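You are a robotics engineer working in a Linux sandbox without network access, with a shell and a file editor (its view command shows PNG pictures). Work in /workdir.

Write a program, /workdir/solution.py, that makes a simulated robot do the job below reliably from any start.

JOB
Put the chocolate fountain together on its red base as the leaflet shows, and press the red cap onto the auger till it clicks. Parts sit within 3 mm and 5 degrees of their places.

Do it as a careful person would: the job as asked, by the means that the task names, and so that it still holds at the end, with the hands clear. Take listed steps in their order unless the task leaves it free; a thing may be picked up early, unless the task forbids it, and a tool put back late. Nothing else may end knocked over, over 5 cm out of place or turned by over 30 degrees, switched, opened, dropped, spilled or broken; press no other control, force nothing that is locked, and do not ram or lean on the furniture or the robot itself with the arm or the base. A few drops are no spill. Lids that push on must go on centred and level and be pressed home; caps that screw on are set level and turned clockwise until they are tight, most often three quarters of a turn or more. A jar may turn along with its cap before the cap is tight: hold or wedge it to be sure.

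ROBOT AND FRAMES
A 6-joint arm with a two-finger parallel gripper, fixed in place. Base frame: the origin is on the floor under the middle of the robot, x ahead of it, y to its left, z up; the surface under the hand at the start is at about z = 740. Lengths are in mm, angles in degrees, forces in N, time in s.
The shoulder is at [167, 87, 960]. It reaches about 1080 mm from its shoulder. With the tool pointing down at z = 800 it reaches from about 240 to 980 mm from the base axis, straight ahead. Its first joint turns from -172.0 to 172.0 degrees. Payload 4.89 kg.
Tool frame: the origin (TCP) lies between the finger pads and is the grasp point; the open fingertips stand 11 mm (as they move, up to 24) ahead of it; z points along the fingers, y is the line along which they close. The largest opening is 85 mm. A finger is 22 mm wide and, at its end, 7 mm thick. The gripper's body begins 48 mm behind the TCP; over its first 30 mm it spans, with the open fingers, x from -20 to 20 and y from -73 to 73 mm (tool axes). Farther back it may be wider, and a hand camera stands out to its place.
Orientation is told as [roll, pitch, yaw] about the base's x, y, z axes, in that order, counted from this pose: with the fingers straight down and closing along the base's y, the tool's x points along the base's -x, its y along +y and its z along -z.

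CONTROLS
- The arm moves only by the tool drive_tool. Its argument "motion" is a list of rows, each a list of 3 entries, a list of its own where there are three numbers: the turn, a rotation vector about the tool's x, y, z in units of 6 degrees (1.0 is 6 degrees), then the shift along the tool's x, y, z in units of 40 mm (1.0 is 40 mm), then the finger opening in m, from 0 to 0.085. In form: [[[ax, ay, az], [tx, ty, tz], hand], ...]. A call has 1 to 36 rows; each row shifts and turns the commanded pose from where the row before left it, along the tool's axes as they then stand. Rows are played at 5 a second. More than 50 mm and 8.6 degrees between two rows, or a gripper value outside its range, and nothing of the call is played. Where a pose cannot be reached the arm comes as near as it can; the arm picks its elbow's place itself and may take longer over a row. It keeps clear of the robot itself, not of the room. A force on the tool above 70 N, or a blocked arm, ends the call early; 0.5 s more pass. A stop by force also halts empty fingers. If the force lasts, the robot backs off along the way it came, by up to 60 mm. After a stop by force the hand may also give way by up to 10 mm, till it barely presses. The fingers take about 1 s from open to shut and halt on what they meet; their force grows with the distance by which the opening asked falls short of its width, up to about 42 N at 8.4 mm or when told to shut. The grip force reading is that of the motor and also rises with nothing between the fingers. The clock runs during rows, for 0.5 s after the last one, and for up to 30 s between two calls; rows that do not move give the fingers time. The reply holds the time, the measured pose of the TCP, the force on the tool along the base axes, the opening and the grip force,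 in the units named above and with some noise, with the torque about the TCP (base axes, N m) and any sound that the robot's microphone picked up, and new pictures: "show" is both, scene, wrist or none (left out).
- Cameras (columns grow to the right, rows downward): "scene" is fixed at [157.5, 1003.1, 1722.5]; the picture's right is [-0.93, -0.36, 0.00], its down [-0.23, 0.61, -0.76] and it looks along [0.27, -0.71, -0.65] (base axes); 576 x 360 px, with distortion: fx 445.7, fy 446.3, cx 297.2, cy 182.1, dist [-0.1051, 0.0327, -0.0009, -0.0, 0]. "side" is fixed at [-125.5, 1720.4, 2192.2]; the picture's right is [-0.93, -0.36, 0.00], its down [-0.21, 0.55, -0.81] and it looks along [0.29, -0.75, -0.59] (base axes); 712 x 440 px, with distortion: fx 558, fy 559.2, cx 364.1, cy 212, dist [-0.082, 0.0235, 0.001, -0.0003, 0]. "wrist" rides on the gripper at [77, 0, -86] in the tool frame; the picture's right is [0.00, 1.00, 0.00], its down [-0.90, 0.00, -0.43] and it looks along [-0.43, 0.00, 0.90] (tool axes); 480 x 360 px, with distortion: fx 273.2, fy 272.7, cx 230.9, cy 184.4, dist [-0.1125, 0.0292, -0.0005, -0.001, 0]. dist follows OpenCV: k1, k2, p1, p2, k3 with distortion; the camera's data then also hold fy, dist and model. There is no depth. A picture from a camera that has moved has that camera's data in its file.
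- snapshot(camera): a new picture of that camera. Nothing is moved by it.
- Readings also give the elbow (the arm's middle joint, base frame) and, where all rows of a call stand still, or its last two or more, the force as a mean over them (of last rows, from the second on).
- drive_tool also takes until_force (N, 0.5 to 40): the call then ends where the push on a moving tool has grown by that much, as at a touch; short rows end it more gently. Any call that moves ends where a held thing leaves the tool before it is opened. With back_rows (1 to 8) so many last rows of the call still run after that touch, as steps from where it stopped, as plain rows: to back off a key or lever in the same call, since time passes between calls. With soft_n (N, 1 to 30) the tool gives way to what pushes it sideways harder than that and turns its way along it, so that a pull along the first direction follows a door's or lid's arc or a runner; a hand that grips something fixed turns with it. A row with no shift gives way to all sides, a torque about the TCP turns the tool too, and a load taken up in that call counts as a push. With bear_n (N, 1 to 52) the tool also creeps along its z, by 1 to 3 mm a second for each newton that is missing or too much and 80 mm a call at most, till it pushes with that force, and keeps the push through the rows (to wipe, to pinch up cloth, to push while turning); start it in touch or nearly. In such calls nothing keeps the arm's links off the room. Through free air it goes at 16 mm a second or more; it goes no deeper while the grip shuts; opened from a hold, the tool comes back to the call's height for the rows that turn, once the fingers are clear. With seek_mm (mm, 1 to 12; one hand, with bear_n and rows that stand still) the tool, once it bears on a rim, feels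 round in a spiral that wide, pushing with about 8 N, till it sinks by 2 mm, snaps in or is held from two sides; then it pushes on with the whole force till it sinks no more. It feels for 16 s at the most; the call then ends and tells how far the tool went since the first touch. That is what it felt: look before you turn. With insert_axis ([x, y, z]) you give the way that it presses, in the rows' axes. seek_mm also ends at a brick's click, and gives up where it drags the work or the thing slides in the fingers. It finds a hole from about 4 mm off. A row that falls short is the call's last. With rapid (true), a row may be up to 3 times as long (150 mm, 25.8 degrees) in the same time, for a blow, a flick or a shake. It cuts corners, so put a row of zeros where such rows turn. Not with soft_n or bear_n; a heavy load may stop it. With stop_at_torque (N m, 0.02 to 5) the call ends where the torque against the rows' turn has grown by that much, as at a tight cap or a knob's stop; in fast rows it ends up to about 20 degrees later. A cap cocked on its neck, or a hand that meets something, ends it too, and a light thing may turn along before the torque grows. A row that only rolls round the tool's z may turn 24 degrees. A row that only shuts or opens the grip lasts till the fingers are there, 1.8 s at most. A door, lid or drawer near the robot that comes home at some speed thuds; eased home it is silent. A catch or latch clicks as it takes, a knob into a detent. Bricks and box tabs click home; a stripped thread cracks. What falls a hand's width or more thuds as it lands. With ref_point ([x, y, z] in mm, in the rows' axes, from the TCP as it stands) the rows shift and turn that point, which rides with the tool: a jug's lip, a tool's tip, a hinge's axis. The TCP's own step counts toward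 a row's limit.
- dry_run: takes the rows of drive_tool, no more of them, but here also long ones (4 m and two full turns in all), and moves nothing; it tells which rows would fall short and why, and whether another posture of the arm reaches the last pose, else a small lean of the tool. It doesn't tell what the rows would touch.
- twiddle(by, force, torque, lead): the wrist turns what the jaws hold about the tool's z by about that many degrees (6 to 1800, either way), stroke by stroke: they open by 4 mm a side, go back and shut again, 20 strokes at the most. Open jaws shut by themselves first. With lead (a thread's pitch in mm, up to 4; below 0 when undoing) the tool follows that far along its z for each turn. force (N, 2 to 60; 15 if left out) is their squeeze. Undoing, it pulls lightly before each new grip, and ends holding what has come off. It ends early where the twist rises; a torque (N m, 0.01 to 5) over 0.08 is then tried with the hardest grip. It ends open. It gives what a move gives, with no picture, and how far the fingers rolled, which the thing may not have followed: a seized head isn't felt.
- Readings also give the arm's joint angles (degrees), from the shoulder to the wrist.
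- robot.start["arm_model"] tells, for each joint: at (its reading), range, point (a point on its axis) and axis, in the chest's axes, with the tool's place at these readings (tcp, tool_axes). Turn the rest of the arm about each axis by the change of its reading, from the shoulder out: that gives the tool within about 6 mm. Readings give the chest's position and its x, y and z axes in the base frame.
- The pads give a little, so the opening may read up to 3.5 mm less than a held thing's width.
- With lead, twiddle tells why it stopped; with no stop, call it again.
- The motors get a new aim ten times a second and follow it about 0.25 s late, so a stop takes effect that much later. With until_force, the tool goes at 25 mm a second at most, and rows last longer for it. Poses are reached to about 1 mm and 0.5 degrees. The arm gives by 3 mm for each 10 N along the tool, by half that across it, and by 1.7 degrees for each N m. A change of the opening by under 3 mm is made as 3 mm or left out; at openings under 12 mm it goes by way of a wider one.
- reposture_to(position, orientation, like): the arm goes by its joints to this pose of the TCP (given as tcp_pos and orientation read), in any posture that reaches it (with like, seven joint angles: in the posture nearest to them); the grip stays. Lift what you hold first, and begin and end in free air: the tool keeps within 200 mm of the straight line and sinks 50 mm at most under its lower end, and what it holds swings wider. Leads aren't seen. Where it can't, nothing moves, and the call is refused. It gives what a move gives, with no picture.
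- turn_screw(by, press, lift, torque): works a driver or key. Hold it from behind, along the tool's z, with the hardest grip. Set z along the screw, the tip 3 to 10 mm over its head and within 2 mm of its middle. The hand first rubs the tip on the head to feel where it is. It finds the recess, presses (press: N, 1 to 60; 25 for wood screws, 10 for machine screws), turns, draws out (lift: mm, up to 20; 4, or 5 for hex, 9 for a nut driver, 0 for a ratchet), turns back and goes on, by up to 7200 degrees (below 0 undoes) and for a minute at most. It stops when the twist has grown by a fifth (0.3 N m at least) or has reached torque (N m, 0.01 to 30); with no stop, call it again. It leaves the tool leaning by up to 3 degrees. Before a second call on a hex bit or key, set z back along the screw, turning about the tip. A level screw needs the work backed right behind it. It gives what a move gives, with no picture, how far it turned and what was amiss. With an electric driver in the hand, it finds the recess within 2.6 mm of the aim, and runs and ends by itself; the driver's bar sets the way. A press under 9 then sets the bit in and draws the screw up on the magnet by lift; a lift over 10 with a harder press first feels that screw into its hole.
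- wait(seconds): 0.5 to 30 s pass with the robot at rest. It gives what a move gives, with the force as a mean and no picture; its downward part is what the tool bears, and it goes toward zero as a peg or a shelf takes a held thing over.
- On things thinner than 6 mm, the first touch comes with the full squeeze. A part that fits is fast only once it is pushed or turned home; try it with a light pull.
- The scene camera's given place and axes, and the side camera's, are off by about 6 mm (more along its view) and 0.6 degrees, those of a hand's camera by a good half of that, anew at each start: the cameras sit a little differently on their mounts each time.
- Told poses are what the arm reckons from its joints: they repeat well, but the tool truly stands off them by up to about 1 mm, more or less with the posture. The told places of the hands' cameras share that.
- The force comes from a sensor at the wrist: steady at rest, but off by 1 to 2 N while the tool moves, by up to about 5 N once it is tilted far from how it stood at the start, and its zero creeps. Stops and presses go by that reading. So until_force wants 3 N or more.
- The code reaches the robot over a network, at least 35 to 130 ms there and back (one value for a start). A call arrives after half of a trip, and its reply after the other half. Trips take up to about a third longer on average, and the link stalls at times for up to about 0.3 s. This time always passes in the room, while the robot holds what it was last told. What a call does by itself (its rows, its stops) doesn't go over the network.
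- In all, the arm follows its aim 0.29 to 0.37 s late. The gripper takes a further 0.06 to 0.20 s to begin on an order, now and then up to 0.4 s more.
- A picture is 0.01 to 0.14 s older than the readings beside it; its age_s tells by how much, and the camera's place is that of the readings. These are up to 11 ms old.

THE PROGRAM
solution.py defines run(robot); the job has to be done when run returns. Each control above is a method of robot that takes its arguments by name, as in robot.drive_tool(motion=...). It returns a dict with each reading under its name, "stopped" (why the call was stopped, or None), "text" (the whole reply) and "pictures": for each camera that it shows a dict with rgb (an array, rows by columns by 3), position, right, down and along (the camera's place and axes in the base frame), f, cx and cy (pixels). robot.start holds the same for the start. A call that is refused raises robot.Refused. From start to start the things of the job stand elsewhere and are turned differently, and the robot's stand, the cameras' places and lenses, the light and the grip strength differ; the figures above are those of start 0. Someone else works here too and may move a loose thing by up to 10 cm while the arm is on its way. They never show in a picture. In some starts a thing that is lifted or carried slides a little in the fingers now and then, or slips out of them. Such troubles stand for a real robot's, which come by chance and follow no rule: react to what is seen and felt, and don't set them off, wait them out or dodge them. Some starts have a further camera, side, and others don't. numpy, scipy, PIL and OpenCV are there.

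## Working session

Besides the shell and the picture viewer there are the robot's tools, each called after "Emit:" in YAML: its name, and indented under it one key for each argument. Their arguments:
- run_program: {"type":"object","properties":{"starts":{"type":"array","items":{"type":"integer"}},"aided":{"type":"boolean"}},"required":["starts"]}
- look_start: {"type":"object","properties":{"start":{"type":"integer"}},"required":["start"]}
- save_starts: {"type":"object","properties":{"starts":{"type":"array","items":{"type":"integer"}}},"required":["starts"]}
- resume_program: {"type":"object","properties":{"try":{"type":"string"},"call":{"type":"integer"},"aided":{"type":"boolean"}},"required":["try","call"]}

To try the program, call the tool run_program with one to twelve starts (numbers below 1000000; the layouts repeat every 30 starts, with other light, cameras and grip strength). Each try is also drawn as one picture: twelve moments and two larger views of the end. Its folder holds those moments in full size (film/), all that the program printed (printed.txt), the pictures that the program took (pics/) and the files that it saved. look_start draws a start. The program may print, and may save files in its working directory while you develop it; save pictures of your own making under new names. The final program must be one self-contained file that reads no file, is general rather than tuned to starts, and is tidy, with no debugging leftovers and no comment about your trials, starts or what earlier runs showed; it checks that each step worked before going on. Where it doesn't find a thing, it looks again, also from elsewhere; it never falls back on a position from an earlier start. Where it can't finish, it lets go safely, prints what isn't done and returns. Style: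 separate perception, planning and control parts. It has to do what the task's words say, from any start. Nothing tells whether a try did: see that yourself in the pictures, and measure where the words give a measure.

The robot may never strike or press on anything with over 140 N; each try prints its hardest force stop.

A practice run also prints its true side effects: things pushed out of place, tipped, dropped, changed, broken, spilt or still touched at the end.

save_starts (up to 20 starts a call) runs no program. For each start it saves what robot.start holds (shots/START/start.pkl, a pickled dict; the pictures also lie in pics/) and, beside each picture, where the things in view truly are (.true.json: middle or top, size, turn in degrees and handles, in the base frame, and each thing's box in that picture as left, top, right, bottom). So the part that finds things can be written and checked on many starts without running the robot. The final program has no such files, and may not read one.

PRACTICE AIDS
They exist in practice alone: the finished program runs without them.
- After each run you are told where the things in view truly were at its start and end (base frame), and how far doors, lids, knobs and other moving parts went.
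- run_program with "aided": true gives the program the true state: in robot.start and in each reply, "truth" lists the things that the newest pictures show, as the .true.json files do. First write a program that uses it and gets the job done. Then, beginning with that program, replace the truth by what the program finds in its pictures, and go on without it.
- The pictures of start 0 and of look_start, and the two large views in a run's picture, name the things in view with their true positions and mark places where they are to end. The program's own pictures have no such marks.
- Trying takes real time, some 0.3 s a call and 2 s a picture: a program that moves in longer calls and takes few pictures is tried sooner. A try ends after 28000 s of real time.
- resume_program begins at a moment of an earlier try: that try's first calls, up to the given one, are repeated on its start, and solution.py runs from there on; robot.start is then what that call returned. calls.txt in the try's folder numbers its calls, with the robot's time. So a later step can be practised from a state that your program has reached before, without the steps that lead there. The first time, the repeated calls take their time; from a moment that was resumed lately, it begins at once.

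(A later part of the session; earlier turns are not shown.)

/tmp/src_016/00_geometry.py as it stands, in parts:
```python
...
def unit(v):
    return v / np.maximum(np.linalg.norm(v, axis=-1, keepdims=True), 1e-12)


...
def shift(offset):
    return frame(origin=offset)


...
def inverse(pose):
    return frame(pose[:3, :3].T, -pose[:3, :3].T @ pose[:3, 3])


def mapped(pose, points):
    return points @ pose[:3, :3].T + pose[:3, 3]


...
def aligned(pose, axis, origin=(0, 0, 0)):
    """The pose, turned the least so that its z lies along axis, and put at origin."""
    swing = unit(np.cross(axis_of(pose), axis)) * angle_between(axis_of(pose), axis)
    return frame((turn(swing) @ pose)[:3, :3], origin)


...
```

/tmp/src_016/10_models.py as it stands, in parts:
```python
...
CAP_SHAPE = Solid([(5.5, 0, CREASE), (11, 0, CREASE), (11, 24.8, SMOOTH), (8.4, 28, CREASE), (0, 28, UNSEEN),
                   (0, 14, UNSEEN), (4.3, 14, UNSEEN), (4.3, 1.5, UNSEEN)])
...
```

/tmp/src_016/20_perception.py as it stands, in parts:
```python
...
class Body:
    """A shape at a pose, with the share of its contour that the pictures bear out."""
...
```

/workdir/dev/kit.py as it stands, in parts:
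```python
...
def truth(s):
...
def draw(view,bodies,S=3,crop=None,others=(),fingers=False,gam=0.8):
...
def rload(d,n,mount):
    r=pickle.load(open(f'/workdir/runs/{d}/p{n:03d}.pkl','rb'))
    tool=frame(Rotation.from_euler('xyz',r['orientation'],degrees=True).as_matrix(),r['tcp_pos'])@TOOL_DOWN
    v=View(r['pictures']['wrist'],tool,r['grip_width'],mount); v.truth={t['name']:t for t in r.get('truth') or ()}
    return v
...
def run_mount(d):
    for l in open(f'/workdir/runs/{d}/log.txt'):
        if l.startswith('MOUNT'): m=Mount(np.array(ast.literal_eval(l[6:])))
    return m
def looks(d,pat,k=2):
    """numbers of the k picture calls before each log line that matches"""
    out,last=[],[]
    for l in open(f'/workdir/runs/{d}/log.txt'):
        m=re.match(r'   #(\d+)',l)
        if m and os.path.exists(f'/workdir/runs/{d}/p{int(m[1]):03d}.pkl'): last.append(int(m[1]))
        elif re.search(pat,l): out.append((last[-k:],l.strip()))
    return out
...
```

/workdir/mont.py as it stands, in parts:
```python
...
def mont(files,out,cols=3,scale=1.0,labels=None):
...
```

```bash
cd /workdir; for s in 351 356; do echo "== $s"; grep -v '^   #' runs/016_start$s/log.txt | grep -v MOUNT | awk '/misfit crown/{c++} c>=2' | cut -c1-220 | head -90; done; for s in 331 335 344 345 355 357 336 354; do echo "== $s"; grep -E 'SETBACK|LAY OUT|DROPPED|cpu' runs/016_start$s/log.txt; done
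```

```text
== 351
misfit crown [1.23 0.6  0.33]
inspect cap [735.74 317.07 760.42] [ 0.89 -0.46  0.02] [0.48 0.56] moved [-0.31 -1.54  0.55]
misfit cap [ 217.07 -215.18   88.93]
pre-grasp 0.25 [-0.13 -0.05 -0.1 ] slant [-0.91  0.   -0.42] 0.72
load [0. 0. 0.] 0.0
  stack 0.56 [ 0.49 -0.28 -0.05]
hover 2.17 [0. 0. 0.] [0. 0. 0.]
gap -5.24
  stack 0.46 [ 0.32  0.08 -0.14]
  seated/free 0.14 0.21
inspect cap [525.93 259.51 969.32] [-0.06  0.13  0.99] [0.23 0.15] moved [ 0.18 -1.89 -6.1 ]
SETBACK the cap is not where it was
  stack 0.39 [ 0.27 -0.11 -0.11]
search cap [(0.04, array([490., 229., 767.]), 64), (0.19, array([545., 247., 969.]), 128), (0.16, array([526., 261., 976.]), 0)]
  confirm crown 0.37 [ 0.19 -0.33 -0.32]
  stack 0.4 [0.21 0.24 0.03]
SETBACK the cap is not to be found
  stack 0.4 [-0.16 -0.5  -0.15]
search cap [(0.17, array([820., 164., 755.]), 67), (0.44, array([536., 262., 979.]), 135), (0.13, array([525., 262., 975.]), 0)]
  confirm crown 0.39 [ 0.05 -0.95 -0.09]
  stack 0.46 [-0.26 -0.04 -0.02]
  stack 0.42 [-0.21  0.12 -0.04]
  seated/free 0.18 0.69
inspect cap [534.87 261.97 977.95] [ 0.67  0.13 -0.73] [0.62 0.66] moved [-0.75 -0.01 -0.76]
misfit cap [  9.03   2.68 136.69]
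SETBACK the cap is out of the fingers' reach
  stack 0.43 [ 0.76 -0.2   0.38]
  confirm cap 0.69 [-0.67 -0.66  2.36]
  confirm crown 0.4 [ 2.6   1.09 -3.6 ]
  stack 0.43 [ 0.24 -0.3   0.06]
  stack 0.43 [-0.37  0.05  0.01]
  seated/free 0.54 0.52
inspect crown [525.77 260.79 960.58] [ 0.   -0.01  1.  ] [0.61 0.64] moved [-2.69 -2.03  3.91]
misfit crown [0.68 0.25 0.25]
  stack 0.42 [ 0.08  0.77 -0.04]
  seated/free 0.14 0.65
inspect cap [534.89 262.19 977.87] [ 0.67  0.13 -0.73] [0.64 0.59] moved [ 0.02  0.22 -0.09]
misfit cap [  9.09   2.57 136.88]
SETBACK the cap is out of the fingers' reach
  stack 0.41 [ 0.62 -0.79  0.35]
  confirm cap 0.68 [-0.43 -0.82  2.02]
  confirm crown 0.42 [ 2.76  0.48 -3.48]
  stack 0.45 [ 0.34 -0.78  0.21]
  stack 0.45 [-0.24 -0.12 -0.03]
  seated/free 0.49 0.51
inspect crown [525.76 260.61 960.49] [-0. -0.  1.] [0.58 0.56] moved [-2.81 -2.1   3.68]
misfit crown [0.72 0.02 0.17]
  stack 0.41 [-0.09  0.37  0.12]
  seated/free 0.17 0.72
inspect cap [534.88 262.04 978.12] [ 0.67  0.13 -0.73] [0.67 0.66] moved [-0.02 -0.15  0.26]
misfit cap [  9.05   2.52 136.64]
SETBACK the cap is out of the fingers' reach
  stack 0.41 [ 0.64 -0.58  0.29]
  confirm cap 0.7 [-0.59 -1.01  2.  ]
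  confirm crown 0.41 [ 2.53  0.73 -3.69]
  stack 0.43 [ 0.26 -0.44 -0.25]
  stack 0.45 [ 0.15  0.03 -0.05]
  seated/free 0.5 0.52
inspect crown [526.04 260.54 960.4 ] [-0. -0.  1.] [0.6  0.56] moved [-2.33 -1.85  3.49]
misfit crown [0.73 0.09 0.15]
  stack 0.41 [-0.46  0.7  -0.09]
  seated/free 0.17 0.73
inspect cap [534.78 262.01 978.11] [ 0.67  0.13 -0.73] [0.69 0.66] moved [-0.09 -0.03 -0.01]
misfit cap [  8.99   2.9  136.59]
SETBACK the cap is out of the fingers' reach
cpu 189.34
== 356
misfit crown [ 288.76 -199.5     0.71]
pre-grasp 0.58 [-0.02 -0.   -0.  ] slant [ 0.  0. -1.] 0.2
SETBACK the arm was stopped on its way
DROPPED at [831.23 -24.89 971.52]
  stack 0.4 [-0.45 -0.45 -0.22]
search crown [(0.43, array([829., -25., 760.]), 1), (0.43, array([829., -25., 760.]), 1), (0.12, array([658., 206., 960.]), 0)]
  confirm cap 0.24 [ 0.57 -0.47  0.44]
search cap [(0.27, array([892., 215., 760.]), 89), (0.27, array([892., 215., 760.]), 89)]
  confirm small tier 0.34 [0.01 0.22 1.43]
  stack 0.42 [-0.01  0.11  0.2 ]
inspect crown [829.63 -23.38 759.91] [0.01 0.01 1.  ] [0.65 0.6 ] moved [ 0.54  1.16 -0.5 ]
misfit crown [ 286.55 -200.06    0.78]
pre-grasp 0.6 [0.   0.23 0.15] slant [ 0.  0. -1.] 0.21
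  slid/swung 0.43 0.44
load [ 0.01  0.   -0.5 ] 0.0
  stack 0.42 [ 0.01 -0.29 -0.2 ]
hover 0.65 [-0.01  0.    0.5 ] [ 0. -0. -0.]
gap 0.89
  stack 0.44 [-0.08 -0.39 -0.06]
  seated/free 0.52 0.52
inspect crown [658.84 207.46 960.02] [-0.    0.01  1.  ] [0.63 0.59] moved [0.64 1.05 0.26]
misfit crown [1.6  0.32 0.44]
inspect cap [893.88 215.16 761.16] [-0.05 -1.    0.01] [0.56 0.22] moved [ 2.42 -0.33  0.7 ]
misfit cap [ 236.03 -213.42   89.65]
pre-grasp 0.4 [ 0.13 -0.52 -0.63] slant [-0.82  0.   -0.57] 1.42
SETBACK the cap did not come up
DROPPED at [893.85 214.43 800.13]
  stack 0.4 [-0.32  0.01 -0.11]
search cap [(0.29, array([913., 210., 754.]), 71), (0.29, array([913., 210., 754.]), 71), (0.17, array([658., 205., 975.]), 0)]
  confirm crown 0.45 [ 2.15  1.93 -3.06]
  stack 0.41 [0.26 0.06 0.01]
  stack 0.43 [ 0.01  0.14 -0.  ]
  seated/free 0.4 0.54
inspect crown [658.98 207.64 960.16] [-0.01  0.01  1.  ] [0.52 0.54] moved [-1.3  -0.32  3.52]
misfit crown [1.48 0.45 0.62]
inspect cap [911.5  209.84 751.67] [-0.94 -0.34 -0.05] [0.44 0.18] moved [-1.14  0.02 -2.36]
SETBACK the cap is not where it was
Traceback (most recent call last):
  File "solution.py", line 1811, in run
    try: _run(Spy(robot))
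         ~~~~^^^^^^^^^^^^
  File "solution.py", line 1781, in run
    Job(robot).run()
    ~~~~~~~~~~~~~~^^
  File "solution.py", line 1769, in run
    self.recover()
    ~~~~~~~~~~~~^^
  File "solution.py", line 1748, in recover
    self.surveyor.take_stock()
    ~~~~~~~~~~~~~~~~~~~~~~~~^^
  File "solution.py", line 1468, in take_stock
    views += self.views_round(np.array([*place[:2], BOARD_Z]), (120, 240), 20, 380)
             ~~~~~~~~~~~~~~~~^^^^^^^^^^^^^^^^^^^^^^^^^^^^^^^^^^^^^^^^^^^^^^^^^^^^^^
  File "solution.py", line 1383, in views_round
    return [self.pilot.look_at(point, axis_of(leaning(azimuth_of(point) + bearing, slant)), distance)
            ~~~~~~~~~~~~~~~~~~^^^^^^^^^^^^^^^^^^^^^^^^^^^^^^^^^^^^^^^^^^^^^^^^^^^^^^^^^^^^^^^^^^^^^^^
  File "solution.py", line 1352, in look_at
    return self.look_from(path)
           ~~~~~~~~~~~~~~^^^^^^
  File "solution.py", line 1336, in look_from
    view = self.arm.look(path)
  File "solution.py", line 1314, in look
    if self.drive(path, rest=3, show="wrist"):
       ~~~~~~~~~~^^^^^^^^^^^^^^^^^^^^^^^^^^^^
  File "solution.py", line 1281, in drive
    self.reading = self.robot.drive_tool(motion=rows, show=show if len(poses) <= 1 else "none", **options)
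                   ~~~~~~~~~~~~~~~~~~~~~^^^^^^^^^^^^^^^^^^^^^^^^^^^^^^^^^^^^^^^^^^^^^^^^^^^^^^^^^^^^^^^^^^
  File "solution.py", line 1803, in call
    if d.get('t', 0) > 900 or _n[1] > 6: raise SystemError('dev limit')
                                         ^^^^^^^^^^^^^^^^^^^^^^^^^^^^^^
SystemError: dev limit

cpu 189.06
== 331
SETBACK the arm was stopped on its way
DROPPED at [ 634.99   60.24 1000.53]
SETBACK the arm was stopped on its way
DROPPED at [ 650.96 -139.61 1038.42]
cpu 91.43
== 335
SETBACK the cap can't be put on as it is held
cpu 56.62
== 344
cpu 50.71
== 345
cpu 53.65
== 355
cpu 50.03
== 357
SETBACK the basin has moved
cpu 69.25
== 336
SETBACK the basin did not come up
DROPPED at [648.22 542.99 807.26]
SETBACK the arm was stopped on its way
DROPPED at [627.58 444.55 907.38]
SETBACK the arm was stopped on its way
DROPPED at [ 606.42  150.45 1038.09]
SETBACK the arm was stopped on its way
DROPPED at [ 730.92   41.63 1039.31]
SETBACK the cap is not to be found
cpu 155.93
== 354
LAY OUT [580.13 285.6  760.03] [-0.44  0.9   0.  ]
cpu 54.87
```

```bash
cd /workdir && grep -v MOUNT runs/016_start351/log.txt | awk '/inspect cap/{c++} c==1' | cut -c1-250 | head -40; echo ======; grep -E 'SETBACK|DROPPED|LEVEL' runs/016_start356/log.txt; echo =====; grep -v MOUNT runs/016_start335/log.txt | awk '/inspect cap/{c++} c>=1' | grep -v '^   #' | cut -c1-250 | head -60
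```

```text
inspect cap [735.74 317.07 760.42] [ 0.89 -0.46  0.02] [0.48 0.56] moved [-0.31 -1.54  0.55]
misfit cap [ 217.07 -215.18   88.93]
   #108 343.4 24  [764.4, 283.6, 824.8] [16.0, 23.0, -20.4] F [-1.1, 1.0, 1.2] w 36.5  
pre-grasp 0.25 [-0.13 -0.05 -0.1 ] slant [-0.91  0.   -0.42] 0.72
   #109 347.3 14 {'until_force': 5.0} [750.4, 304.4, 777.4] [16.0, 23.0, -20.4] F [-1.3, 0.6, 1.0] w 36.5 stopped in row 14: the force on the tool changed by as much as was asked; the commanded pose now lies on the r 
   #110 348.9 3  [750.4, 304.3, 777.9] [16.0, 23.0, -20.4] F [-1.4, 0.5, 2.2] w 21.7  
   #111 350.3 4  [750.7, 304.4, 817.5] [16.0, 22.9, -20.4] F [-1.2, 0.9, 0.7] w 21.7  
   #112 355.8 23  [508.7, 257.3, 1017.6] [-0.6, -65.3, 13.0] F [-1.0, -2.2, 1.1] w 21.7  
load [0. 0. 0.] 0.0
  stack 0.56 [ 0.49 -0.28 -0.05]
hover 2.17 [0. 0. 0.] [0. 0. 0.]
   #113 358.3 8 {'until_force': 5.0} [508.1, 257.2, 989.4] [-0.6, -65.3, 13.0] F [-0.4, -2.3, 0.9] w 21.7  
gap -5.24
   #114 359.9 3  [508.1, 257.2, 989.5] [-0.6, -65.3, 13.0] F [-0.2, -2.1, 1.3] w 30.4  
   #115 361.7 6  [459.2, 247.3, 1011.3] [-0.6, -65.3, 13.0] F [-0.9, -2.0, 1.0] w 30.4  
   #116 364.8 12  [548.1, 299.6, 1048.1] [-22.7, 2.6, 23.2] F [0.2, 0.8, -0.6] w 85.1  
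   #117 367.2 9  [574.6, 250.7, 1044.3] [23.0, 2.2, 29.7] F [-1.3, 0.8, 1.2] w 85.1  
  stack 0.46 [ 0.32  0.08 -0.14]
  seated/free 0.14 0.21
======
LEVEL [658.4  205.77 749.  ] 25.01 43.93
SETBACK the tower did not come up
DROPPED at [870.82 135.21 859.71]
SETBACK the tower is not where it was
SETBACK the large tier has moved
SETBACK the arm was stopped on its way
DROPPED at [ 834.32  -22.94 1001.08]
SETBACK the arm was stopped on its way
DROPPED at [831.23 -24.89 971.52]
SETBACK the cap did not come up
DROPPED at [893.85 214.43 800.13]
SETBACK the cap is not where it was
=====
inspect cap [850.1  271.18 759.44] [-0.86  0.51  0.03] [0.47 0.52] moved [-0.93 -1.02  1.08]
misfit cap [ 136.64 -215.62   88.52]
pre-grasp 0.46 [-0.52 -0.17  1.31] slant [-1.  0. -0.] 3.09
SETBACK the cap can't be put on as it is held
load [0. 0. 0.] 0.0
  stack 0.41 [ 0.05 -0.51 -0.03]
  confirm cap 0.39 [ 1.18 -0.11 -0.95]
  confirm crown 0.39 [-0.11 -0.4   0.58]
  stack 0.46 [0.5  0.1  0.37]
inspect cap [783.07  76.81 760.98] [-0.09  1.    0.02] [0.57 0.58] moved [1.54 0.24 0.51]
misfit cap [ 208.24 -214.5    88.58]
pre-grasp 0.49 [-0.04  0.2   0.03] slant [-0.97  0.   -0.26] 0.97
load [-0.12  0.    0.49] 0.0
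  stack 0.43 [0.76 0.03 0.48]
hover 2.46 [ 0.12 -0.   -0.49] [-0. -0. -0.]
gap 0.6
  stack 0.47 [-0.24 -0.15 -0.15]
  seated/free 0.45 0.47
inspect cap [713.35 273.75 976.01] [ 0. -0.  1.] [0.52 0.48] moved [-0.72  0.49  0.52]
misfit cap [0.8  0.67 0.05]
  stack 0.43 [-0.16 -0.08 -0.06]
  stack 0.44 [0.39 0.16 0.01]
  seated/free 0.41 0.43
inspect cap [713.59 273.73 975.72] [ 0. -0.  1.] [0.49 0.43] moved [-0.66  0.42  0.37]
final [0.78 0.37 0.03]
cpu 56.62
```

```bash
cd /workdir && cat dev/kit.py; cat mont.py; ls runs/016_start351 | head -80 | tr '\n' ' '
```

```text
import sys,glob,pickle,os,time,json
sys.path.insert(0,'/workdir')
exec(''.join(open(f).read() for f in sorted(glob.glob('/workdir/src/*.py'))))
from mont import mont
np.set_printoptions(precision=2,suppress=True,linewidth=200)
MOUNT0=frame(Rotation.from_matrix(np.array([[0,1,0],[-0.9024,0,-0.4309],[-0.4309,0,0.9024]]).T).as_matrix(),(77,0,-86.6))
KEY=dict(base=BASE,basin=BASIN,au=AUGER,tw=TOWER,lt=LARGE_TIER,mt=MIDDLE_TIER,st=SMALL_TIER,cr=CROWN,cap=CAP)
TN=dict(base='fountain base',basin='fountain basin',au='auger',tw='fountain tower',lt='large tier',mt='middle tier',st='small tier',cr='fountain crown',cap='auger cap')
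def load(f,mount,mode='tool'):
    d=pickle.load(open(f,'rb')); w=d['pic']
    cam=frame(Rotation.from_matrix(np.array([w['right'],w['down'],w['along']]).T).as_matrix(),w['position'])
    tool=frame(d['R'],d['p'])
    if mode=='cam': tool=cam@inverse(MOUNT0)
    if mode=='mix': tool=frame((cam@inverse(MOUNT0))[:3,:3],d['p'])
    return View(w,tool,d['w'],mount)
def truth(s):
    T={}
    for f in glob.glob(f'/workdir/shots/{s%30}/pics/*.true.json'):
        for t in json.load(open(f))['things']: T[t['name']]=t
    if os.path.exists(f'/workdir/runs/008_start{s%30}/truth.pkl'): T.update(pickle.load(open(f'/workdir/runs/008_start{s%30}/truth.pkl','rb')))
    if len(T)<11:
        for d in glob.glob('/workdir/runs/0*_start*'):
            if int(d.split('start')[1])%30==s%30:
                for f in sorted(glob.glob(d+'/p00[1-7].pkl')):
                    for t in pickle.load(open(f,'rb')).get('truth') or (): T.setdefault(t['name'],t)
    return T
def draw(view,bodies,S=3,crop=None,others=(),fingers=False,gam=0.8):
    im=cv2.resize((255*(view.rgb[:,:,::-1]/255)**gam).astype('u1'),None,fx=S,fy=S,interpolation=cv2.INTER_CUBIC)
    for b in bodies:
        P,u,n,sg=view.trace(b,3.0,[*others,*(o for o in bodies if o is not b)])
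        if not len(u): continue
        m,c=view.layer(b.shape.tone).nearest_edge(u,n,sg,1.5)
        for p,mm,cc in zip(u,m,c):
            cv2.circle(im,tuple(np.round(((p+0.5)*S-0.5)).astype(int)),1 if S>2 else 0,(0,255,0) if abs(mm)<0.7 and cc>0.4 else (255,0,255),-1)
    if fingers:
        for box in finger_boxes(view.opening):
            c=view.lens(mapped(inverse(view.mount.pose),np.array(list(product(*box.T)))))
            cv2.polylines(im,[cv2.convexHull(np.round((c+.5)*S-.5).astype(np.int32))],True,(255,255,0))
    if crop:
        c=np.clip(view.project(bodies[0].middle),crop,np.array([480,360])-crop).astype(int); im=im[(c[1]-crop)*S:(c[1]+crop)*S,(c[0]-crop)*S:(c[0]+crop)*S]
    return im.copy()
def rload(d,n,mount):
    r=pickle.load(open(f'/workdir/runs/{d}/p{n:03d}.pkl','rb'))
    tool=frame(Rotation.from_euler('xyz',r['orientation'],degrees=True).as_matrix(),r['tcp_pos'])@TOOL_DOWN
    v=View(r['pictures']['wrist'],tool,r['grip_width'],mount); v.truth={t['name']:t for t in r.get('truth') or ()}
    return v
def mount_of(d,o):
    v=pickle.load(open(f'/workdir/runs/{d}/p001.pkl','rb')); return Mount(frame(MOUNT0[:3,:3],o))
load_=load
import ast,re
def run_mount(d):
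    for l in open(f'/workdir/runs/{d}/log.txt'):
        if l.startswith('MOUNT'): m=Mount(np.array(ast.literal_eval(l[6:])))
    return m
def looks(d,pat,k=2):
    """numbers of the k picture calls before each log line that matches"""
    out,last=[],[]
    for l in open(f'/workdir/runs/{d}/log.txt'):
        m=re.match(r'   #(\d+)',l)
        if m and os.path.exists(f'/workdir/runs/{d}/p{int(m[1]):03d}.pkl'): last.append(int(m[1]))
        elif re.search(pat,l): out.append((last[-k:],l.strip()))
    return out
def tbody(view,k):
    t=view.truth[TN[k]]; p=KEY[k]; return Body(p.shape,shift(t['centre'])@shift(-p.shape.middle))
import sys,cv2,numpy as np
def mont(files,out,cols=3,scale=1.0,labels=None):
    ims=[cv2.imread(f) if isinstance(f,str) else f for f in files]
    ims=[cv2.resize(i,None,fx=scale,fy=scale,interpolation=cv2.INTER_CUBIC) for i in ims]
    h=max(i.shape[0] for i in ims); w=max(i.shape[1] for i in ims)
    rows=(len(ims)+cols-1)//cols
    M=np.zeros((rows*h,cols*w,3),np.uint8)
    for k,i in enumerate(ims):
        M[k//cols*h:k//cols*h+i.shape[0],k%cols*w:k%cols*w+i.shape[1]]=i
        if labels: cv2.putText(M,str(labels[k]),(k%cols*w+4,k//cols*h+16),0,0.55,(0,255,255),2)
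    cv2.imwrite(out,M)
if __name__=='__main__':
    mont(sys.argv[4:],sys.argv[1],int(sys.argv[2]),float(sys.argv[3]),[f.split('/')[-1] if 'shots' not in f else f.split('/')[1] for f in sys.argv[4:]])
calls.txt film film.png log.txt p001.pkl p002.pkl p003.pkl p004.pkl p005.pkl p006.pkl p007.pkl p008.pkl p009.pkl p010.pkl p011.pkl p012.pkl p013.pkl p014.pkl p015.pkl p016.pkl p020.pkl p021.pkl p022.pkl p026.pkl p027.pkl p028.pkl p029.pkl p030.pkl p034.pkl p038.pkl p039.pkl p040.pkl p041.pkl p042.pkl p046.pkl p052.pkl p053.pkl p054.pkl p055.pkl p056.pkl p060.pkl p061.pkl p062.pkl p066.pkl p067.pkl p068.pkl p069.pkl p070.pkl p074.pkl p078.pkl p079.pkl p080.pkl p081.pkl p082.pkl p086.pkl p091.pkl p092.pkl p093.pkl p094.pkl p095.pkl p099.pkl p104.pkl p105.pkl p106.pkl p107.pkl p108.pkl p112.pkl p116.pkl p117.pkl p118.pkl p119.pkl p120.pkl p121.pkl p122.pkl p123.pkl p124.pkl p125.pkl p126.pkl p127.pkl p128.pkl 
```

```bash
cd /workdir && cat > /tmp/a.py <<'EOF'
exec(open('/workdir/dev/kit.py').read())
d='016_start351'; m=run_mount(d)
ims=[]
for n in (106,107,108,112,116,117):
    v=rload(d,n,m); print(n,v.truth.get('auger cap',{}).get('centre'), {k:x for k,x in v.truth.get('auger cap',{}).items() if k not in('name','centre')})
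    ims.append(cv2.resize(v.rgb[:,:,::-1],None,fx=1.3,fy=1.3,interpolation=cv2.INTER_CUBIC))
    if n==112: print(mapped(inverse(v.tool),np.array(v.truth['auger cap']['centre'])))
mont(ims,'v/a.png',3,1.0)
EOF
python /tmp/a.py
```

```text
106 [735.0, 317.0, 760.0] {'size': [22.0, 22.0, 28.0], 'yaw': -118.0, 'tilt': 90, 'foot_top_z': [747.0, 773.0]}
107 [735.0, 317.0, 760.0] {'size': [22.0, 22.0, 28.0], 'yaw': -118.0, 'tilt': 90, 'foot_top_z': [747.0, 773.0]}
108 [735.0, 317.0, 760.0] {'size': [22.0, 22.0, 28.0], 'yaw': -118.0, 'tilt': 90, 'foot_top_z': [747.0, 773.0]}
112 [530.0, 262.0, 1019.0] {'size': [22.0, 22.0, 28.0], 'yaw': 98.0, 'tilt': 91, 'foot_top_z': [1005.0, 1033.0]}
[-10.39  -0.01  19.23]
116 [535.0, 262.0, 977.0] {'size': [22.0, 22.0, 28.0], 'yaw': 24.0, 'tilt': 137, 'foot_top_z': [958.0, 996.0]}
117 [535.0, 262.0, 977.0] {'size': [22.0, 22.0, 28.0], 'yaw': 24.0, 'tilt': 137, 'foot_top_z': [958.0, 996.0]}
```

View /workdir/v/a.png

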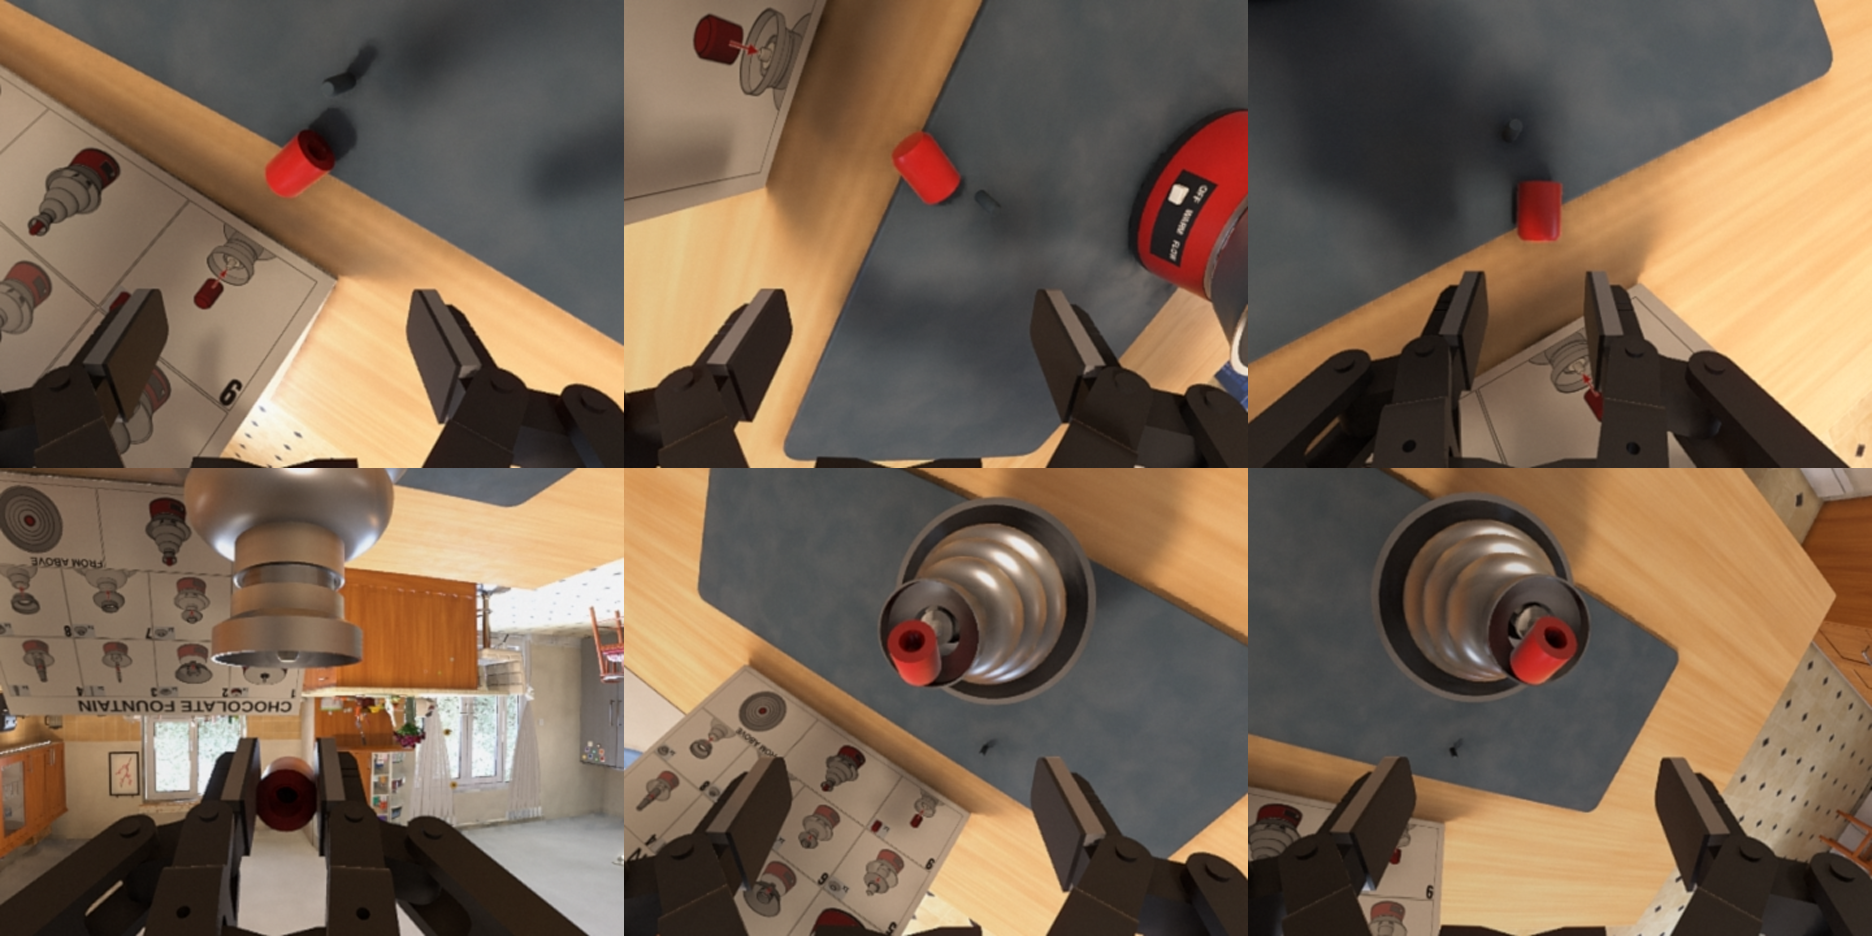

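```bash
cd /workdir && cat > /tmp/a.py <<'EOF'
exec(open('/workdir/dev/kit.py').read())
d='016_start356'; m=run_mount(d)
L=looks(d,'inspect cap'); print(L)
ims=[]
for ns,l in L:
    nums=[float(x) for x in re.findall(r'-?\d+\.?\d*',l)]
    b=Body(CAP_SHAPE,aligned(np.eye(4),unit(np.array(nums[3:6])),nums[:3])@shift(-CAP_SHAPE.middle))
    for n in ns:
        v=rload(d,n,m); print(n,v.truth.get('auger cap'))
        ims.append(draw(v,[b],S=2))
mont(ims,'v/a.png',2,0.9)
EOF
python /tmp/a.py; grep -v MOUNT runs/016_start356/log.txt | awk '/inspect cap/{c++} c==1' | cut -c1-250 | head -12
```

```text
[([198, 199], 'inspect cap [893.88 215.16 761.16] [-0.05 -1.    0.01] [0.56 0.22] moved [ 2.42 -0.33  0.7 ]'), ([217, 218], 'inspect cap [911.5  209.84 751.67] [-0.94 -0.34 -0.05] [0.44 0.18] moved [-1.14  0.02 -2.36]')]
198 {'name': 'auger cap', 'centre': [893.0, 215.0, 760.0], 'size': [22.0, 22.0, 28.0], 'yaw': -3.0, 'tilt': 90, 'foot_top_z': [748.0, 772.0]}
199 {'name': 'auger cap', 'centre': [893.0, 215.0, 760.0], 'size': [22.0, 22.0, 28.0], 'yaw': -3.0, 'tilt': 90, 'foot_top_z': [748.0, 772.0]}
217 {'name': 'auger cap', 'centre': [911.0, 209.0, 751.0], 'size': [22.0, 22.0, 28.0], 'yaw': -74.0, 'tilt': 90, 'foot_top_z': [735.0, 766.0]}
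218 {'name': 'auger cap', 'centre': [911.0, 209.0, 751.0], 'size': [22.0, 22.0, 28.0], 'yaw': -74.0, 'tilt': 90, 'foot_top_z': [735.0, 766.0]}
inspect cap [893.88 215.16 761.16] [-0.05 -1.    0.01] [0.56 0.22] moved [ 2.42 -0.33  0.7 ]
misfit cap [ 236.03 -213.42   89.65]
   #200 727.8 30  [891.8, 163.2, 824.4] [0.1, 34.6, -92.4] F [0.5, 3.0, 0.6] w 36.4  
pre-grasp 0.4 [ 0.13 -0.52 -0.63] slant [-0.82  0.   -0.57] 1.42
   #201 731.4 14 {'until_force': 5.0} [893.2, 193.4, 778.4] [0.0, 34.5, -92.4] F [0.2, 3.0, 1.0] w 36.4  
   #202 733.1 3  [893.3, 193.2, 778.6] [0.1, 34.6, -92.4] F [0.6, 2.7, 1.2] w 21.6  
   #203 734.9 4  [892.9, 193.0, 818.2] [0.1, 34.6, -92.4] F [0.9, 3.1, 0.4] w 0.0 stopped in row 4: the held thing left the tool; the commanded pose is now the measured one 
SETBACK the cap did not come up
   #204 736.2 3  [892.9, 193.0, 818.2] [0.1, 34.6, -92.4] F [0.7, 3.1, 0.1] w 0.0  
DROPPED at [893.85 214.43 800.13]
   #205 740.5 18  [832.3, 295.6, 1012.4] [-19.4, -6.3, 12.3] F [0.3, -1.7, -0.7] w 85.1  
   #206 743.1 9  [884.9, 168.9, 1027.4] [8.5, -1.5, 14.4] F [0.2, 1.3, 0.1] w 85.1  
```

View /workdir/v/a.png

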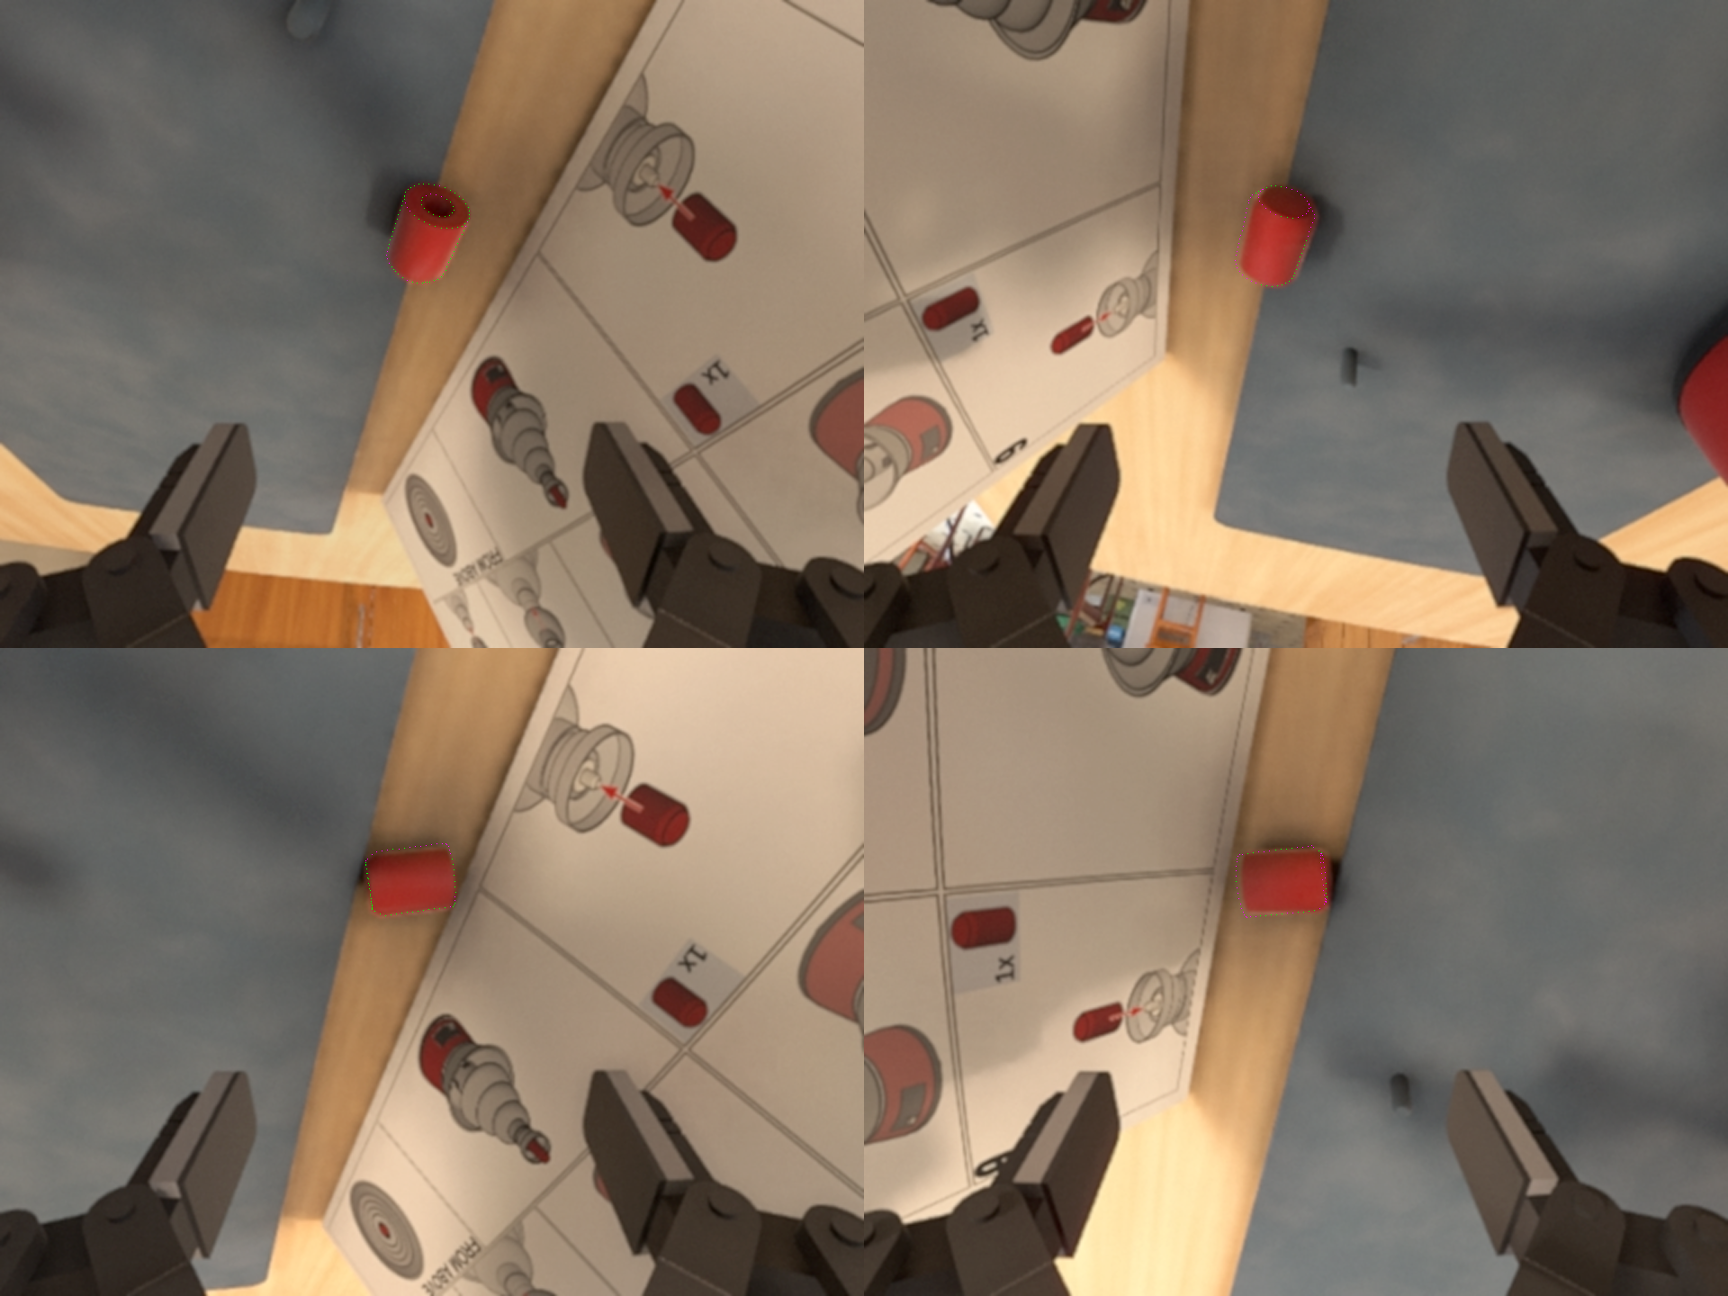

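```bash
cd /workdir && cat dev/heldset.py dev/t_held2.py dev/plankit.py dev/dropset.py dev/t_grasp.py dev/par.sh; cat dev/dropper.py
```

```text
exec(open('/workdir/dev/kit.py').read())
NAME={p.name:k for k,p in KEY.items()}
def tool_of_line(l):
    a,b=re.findall(r'\[[-\d., ]+\] \[[-\d., ]+\] F',l)[0][:-2].split('] ['); p=ast.literal_eval(a+']'); o=ast.literal_eval('['+b)
    return frame(Rotation.from_euler('xyz',o,degrees=True).as_matrix(),p)@TOOL_DOWN
def heldset(runs):
    out=[]
    for d in runs:
        m=run_mount(d); L=open(f'/workdir/runs/{d}/log.txt').read().split('\n'); last=None; cur=None
        for i,l in enumerate(L):
            mm=re.match(r'   #(\d+)',l)
            if mm and os.path.exists(f'/workdir/runs/{d}/p{int(mm[1]):03d}.pkl'): last=int(mm[1])
            if l.startswith('inspect'):
                name=l[8:l.index('[')].strip(); v=re.findall(r'\[([-\d. ]+)\]',l); mid,ax=[np.array(x.split(),float) for x in v[:2]]; p=KEY[NAME[name]]
                body=Body(p.shape,aligned(np.eye(4),unit(ax),mid)@shift(-p.shape.middle))
            if l.startswith('pre-grasp') and i+2<len(L) and L[i+2].startswith('   #') and L[i+1].startswith('   #'):
                v=re.findall(r'\[([-\d. ]+)\]',l); b=body.moved(shift(np.array(v[0].split(),float))); load=b.moved(inverse(tool_of_line(L[i+2]))); cur=(NAME[name],centred(load,load)); cur[1].__dict__['pick']=tool_of_line(L[i+2]); stage=0
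            if l.startswith('gap'): stage=1
            if l.startswith('SETBACK'): cur=None
            if l.startswith('load') and cur: out.append((d,last,cur[0],cur[1],stage,m))
    return out
exec(open('/workdir/dev/heldset.py').read())
H=heldset([d.split('/')[-1] for d in sorted(glob.glob('/workdir/runs/01[345]_start*'))])
RED=copy(CAP_SHAPE.plain); RED.tone='red'
def est(view,load,down,others):
    others=[o.moved(inverse(view.tool)) for o in others]; views=[view.seen_from(np.eye(4))]
    ways=unit(np.linspace(down,-view.tool[2,:3],5)*(1,0,1))
    offsets=np.concatenate([np.arange(-1,20,0.5)[:,None]*w for w in ways])
    sc=match(load,views,offsets,1.5,others=others,held=True,spacing=3.0)*(1-0.008*np.linalg.norm(offsets,axis=1))
    s0=load.moved(shift(offsets[sc.argmax()]))
    slid=fit([s0],views,others,give=(0.3,0.3,0.3,0.1,0.2,0.01))[0]
    pinch=Z*(fingertip(view.opening)-8)
    guesses=[load.moved(turn(swing*Y,pinch)) for swing in np.arange(-30,31,2.5)]
    swung=best_matches(guesses,views,lattice((12,0,12),1.5),3.0,keep=3,others=others,held=True)
    swung=max((fit([b],views,others,reaches=(5,4,3,2,2,1.5,1.5),give=(2,0.3,2,0.1,2,0.1))[0] for b in [*swung,slid]),key=lambda b:b.support)
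    return s0,slid,swung
for d,n,k,load,stage,m in H[int(sys.argv[1])::2]:
    if stage or k=='base': continue
    v=rload(d,n,m); t=v.truth.get(TN[k]); p=KEY[k]
    if not t: continue
    c=np.array((v.truth.get('fountain base') or v.truth.get('fountain basin') or t)['centre'])
    stack=[Body(q.shape.plain,shift((c[0],c[1],749+q.seat))) for q in ORDER[:ORDER.index(p)]]
    def err(b):
        w=b.moved(v.tool); e=w.middle-np.array(t['centre']); return '%4.1f %4.1f %3.0f'%(np.hypot(*e[:2]),e[2],abs(angle_between(w.axis,Z)-t['tilt']))
    for kk,l in [(k,load)]+([('capred',Body(RED,load.pose))] if k=='cap' else []):
        s0,slid,sw=est(v,l,-load.pick[2,:3],stack)
        print(kk.ljust(6),d,n,'| plan',err(load),'| grid',err(s0),'| slid %.2f'%slid.support,err(slid),'| swung x%.2f'%(sw.support/slid.support),err(sw),flush=True)
exec(open('/workdir/dev/kit.py').read())
st=pickle.load(open('shots/7/start.pkl','rb')); K=Kinematics(st)
def true_scene(s):
    T=truth(s); sc=Scene(); t=T['dark draining board']; sc.board=Body(BOARD,shift((*t['centre'][:2],740))@turn(Z*(t['yaw']+90)))
    t=T['fountain leaflet']; sc.fixtures[LEAFLET]=Body(LEAFLET,shift((*t['centre'][:2],TABLE_Z))@turn(Z*(t['yaw']+90))@shift(-96*X))
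    for k,p in KEY.items():
        t=T[TN[k]]; sc.parts[p]=Body(p.shape,shift(t['centre'])@leaning(0 if k=='tw' else 180,0 if k=='base' else t['tilt'])@shift(-p.shape.middle))
    return sc
exec(open('/workdir/dev/kit.py').read())
BYNAME={p.name:p for p in ORDER}; SHORT={p:k for k,p in KEY.items()}
def dropset():
    out=[]
    for f in sorted(glob.glob('/workdir/runs/014_start*/drop*.pkl')):
        D=pickle.load(open(f,'rb')); d=f.split('/')[-2]; D['run']=d; D['part']=BYNAME[D['part']]
        D['pics']=sorted(n for n in (int(g[-7:-4]) for g in glob.glob(f'/workdir/runs/{d}/p[0-9][0-9][0-9].pkl')) if n<=D['last'])[-8:]
        out.append(D)
    return out
def dviews(D):
    m=run_mount(D['run']); V=[rload(D['run'],n,m) for n in D['pics']]
    T={}
    for v in V: T.update(v.truth)
    return V,T
def dscene(D):
    sc=Scene(); sc.board=Body(BOARD,D['board']); sc.fixtures={LEAFLET:Body(LEAFLET,D["leaflet"])} if D["leaflet"] is not None else {}
    sc.built=[BYNAME[n] for n in D['built']]; sc.clutter=0
    sc.parts={BYNAME[n]:Body(BYNAME[n].shape.plain if BYNAME[n] in sc.built else BYNAME[n].shape,p,0.5) for n,p in D['parts'].items()}
    return sc
_DT={}
for f in glob.glob('/workdir/dev/droptruth?.pkl'): _DT.update(pickle.load(open(f,'rb')))
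def tscene(D):
    """the scene with true poses; gives it without the dropped part, and that part's body"""
    sc=dscene(D)
    for n,(pose,s) in _DT[D['run'],D['last']].items(): sc.parts[BYNAME[n]]=Body(BYNAME[n].shape,pose,0.5)
    return sc,sc.parts.pop(D['part'])
_ST=pickle.load(open('/workdir/shots/7/start.pkl','rb'))
def pscene(D):
    """scene as it would be in a real run: earlier parts on the stack"""
    sc,tb=tscene(D); p=D['part']; sc.built=[BASE]; sc.stand_upright()
    for q in ORDER[1:ORDER.index(p)]: sc.parts[q]=sc.place_of(q); sc.built.append(q)
    sc.parts[p]=tb
    st=pickle.load(open(f"/workdir/shots/{int(D['run'][9:])%30}/start.pkl",'rb'))
    return sc,Planner(st,sc,Mount(MOUNT0))
exec(open('/workdir/dev/dropset.py').read())
S=dropset()[int(sys.argv[1])::2]
for D in S:
    sc,pl=pscene(D); p=D['part']; t0=time.time(); goal=sc.place_of(p); rise=goal.axis*(p.entry+HOVER)
    m=pl.transfer(side_grips(p),LIFT*Z,goal,rise); how='direct'
    if not m:
        how='none'
        for spot in pl.free_spots(p)[:60:20]:
            g=Body(p.shape,shift(spot)@(leaning(0,90)@shift(-p.shape.middle-11*X) if p is CAP else np.eye(4)))
            m=pl.transfer([*side_grips(p),*(end_grips(p) if p is CAP else ())],LIFT*Z,g,LIFT*Z)
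            if m: how='layout'; break
    tilt=angle_between(sc.parts[p].axis,Z)
    if tilt>10 or how!='direct': print(D['run'][9:],SHORT[p].ljust(3),'%3d'%tilt,how,m and ('slant %d cost %.1f'%(angle_between(m.grip.load.axis,-Z),m.cost)),'%.0fs'%(time.time()-t0),flush=True)
#!/bin/sh
# par.sh script args: runs halves 0 and 1 in parallel
export OMP_NUM_THREADS=1 OPENBLAS_NUM_THREADS=1; s=$1; shift
python $s 0 "$@" > /tmp/b0.txt 2>&1 & python $s 1 "$@" > /tmp/b1.txt 2>&1; wait; cat /tmp/b0.txt /tmp/b1.txt


def _drop_run(self):
    arm, scene = self.arm, self.scene
    rng = np.random.default_rng(int(abs(arm.robot.start['tcp_pos'][0] * 1000 + arm.robot.start['tcp_pos'][1] * 10)))
    self.persist(self.survey)
    if self.planner.firm_place():
        self.persist(self.level_base)
    k = int(rng.choice([2, 2, 2, 3, 3, 3, 4, 6]))
    log('K', k)
    for part in ORDER[1:k]:
        self.persist(self.install, part)
    todo = list(ORDER[k:])
    for part in todo:
        try:
            _n[1] = 0
            views = self.inspect(part)
            goal = scene.place_of(part)
            rise = goal.axis * (part.entry + HOVER)
            move = self.planner.transfer(side_grips(part), LIFT * Z, goal, rise)
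            if not move:
                log('SKIP', part.name); continue
            self.take(move, views)
            path = self.route_to(self.planner.leaving(self.grip, goal, rise).before)
            poses = subdivided([arm.aim, *path], FAST)
            n = int(rng.integers(3, 9)) if rng.random() < 0.5 else int(rng.integers(3, len(poses)))
            n = min(n, len(poses) - 1)
            poses = poses[:n + 1]
            poses[-1] = poses[-1] @ turn(rng.normal(size=3) * 2.0)
            poses = subdivided(poses, FAST + 1)
            steps = [inverse(a) @ b for a, b in zip(poses, poses[1:])][:34]
            rows = [[(rotation_of(s) / 6).tolist(), (origin_of(s) / 40).tolist(), 0.0] for s in steps]
            op = min(self.grip.width + 14, 85) / 1000
            rows[-1][2] = op
            rows += [[[0, 0, 0], [0, 0, 0], op]] * 2
            arm.reading = arm.robot.drive_tool(motion=rows, show='none')
            arm.aim = arm.tool; arm.opening = op * 1000
            at = self.held.middle
            log('PROVOKED', part.name, n, at)
            self.grip = None
            old = scene.parts.pop(part)
            arm.set_fingers(FULL_OPENING)
            scene.clutter = part.shape.height
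            spot = np.array([*at[:2], BOARD_Z])
            views = [self.look_at(spot, axis_of(leaning(azimuth_of(spot) + way, 20)), 380) for way in (120, 240)]
            views += self.overview()
            scene.clutter = 0.0
            log('DROPVIEWS', part.name, _TRUTH.get(_TN[part.name]))
            pickle.dump(dict(part=part.name, at=at, built=[p.name for p in scene.built], parts={p.name: b.pose for p, b in scene.parts.items()},
                             board=scene.board.pose, leaflet=scene.leaflet and scene.leaflet.pose, last=_n[0], old=old.pose), open('drop%03d.pkl' % _n[0], 'wb'))
            t = _TRUTH[_TN[part.name]]
            scene.parts[part] = Body(part.shape, shift(t['centre']) @ leaning(t['yaw'], t['tilt']) @ shift(-part.shape.middle))
        except Setback as e:
            log('SETBACK', e)
            self.recover()
_TN = {'base': 'fountain base', 'basin': 'fountain basin', 'auger': 'auger', 'tower': 'fountain tower', 'large tier': 'large tier', 'middle tier': 'middle tier', 'small tier': 'small tier', 'crown': 'fountain crown', 'cap': 'auger cap'}
Job.run = _drop_run
```

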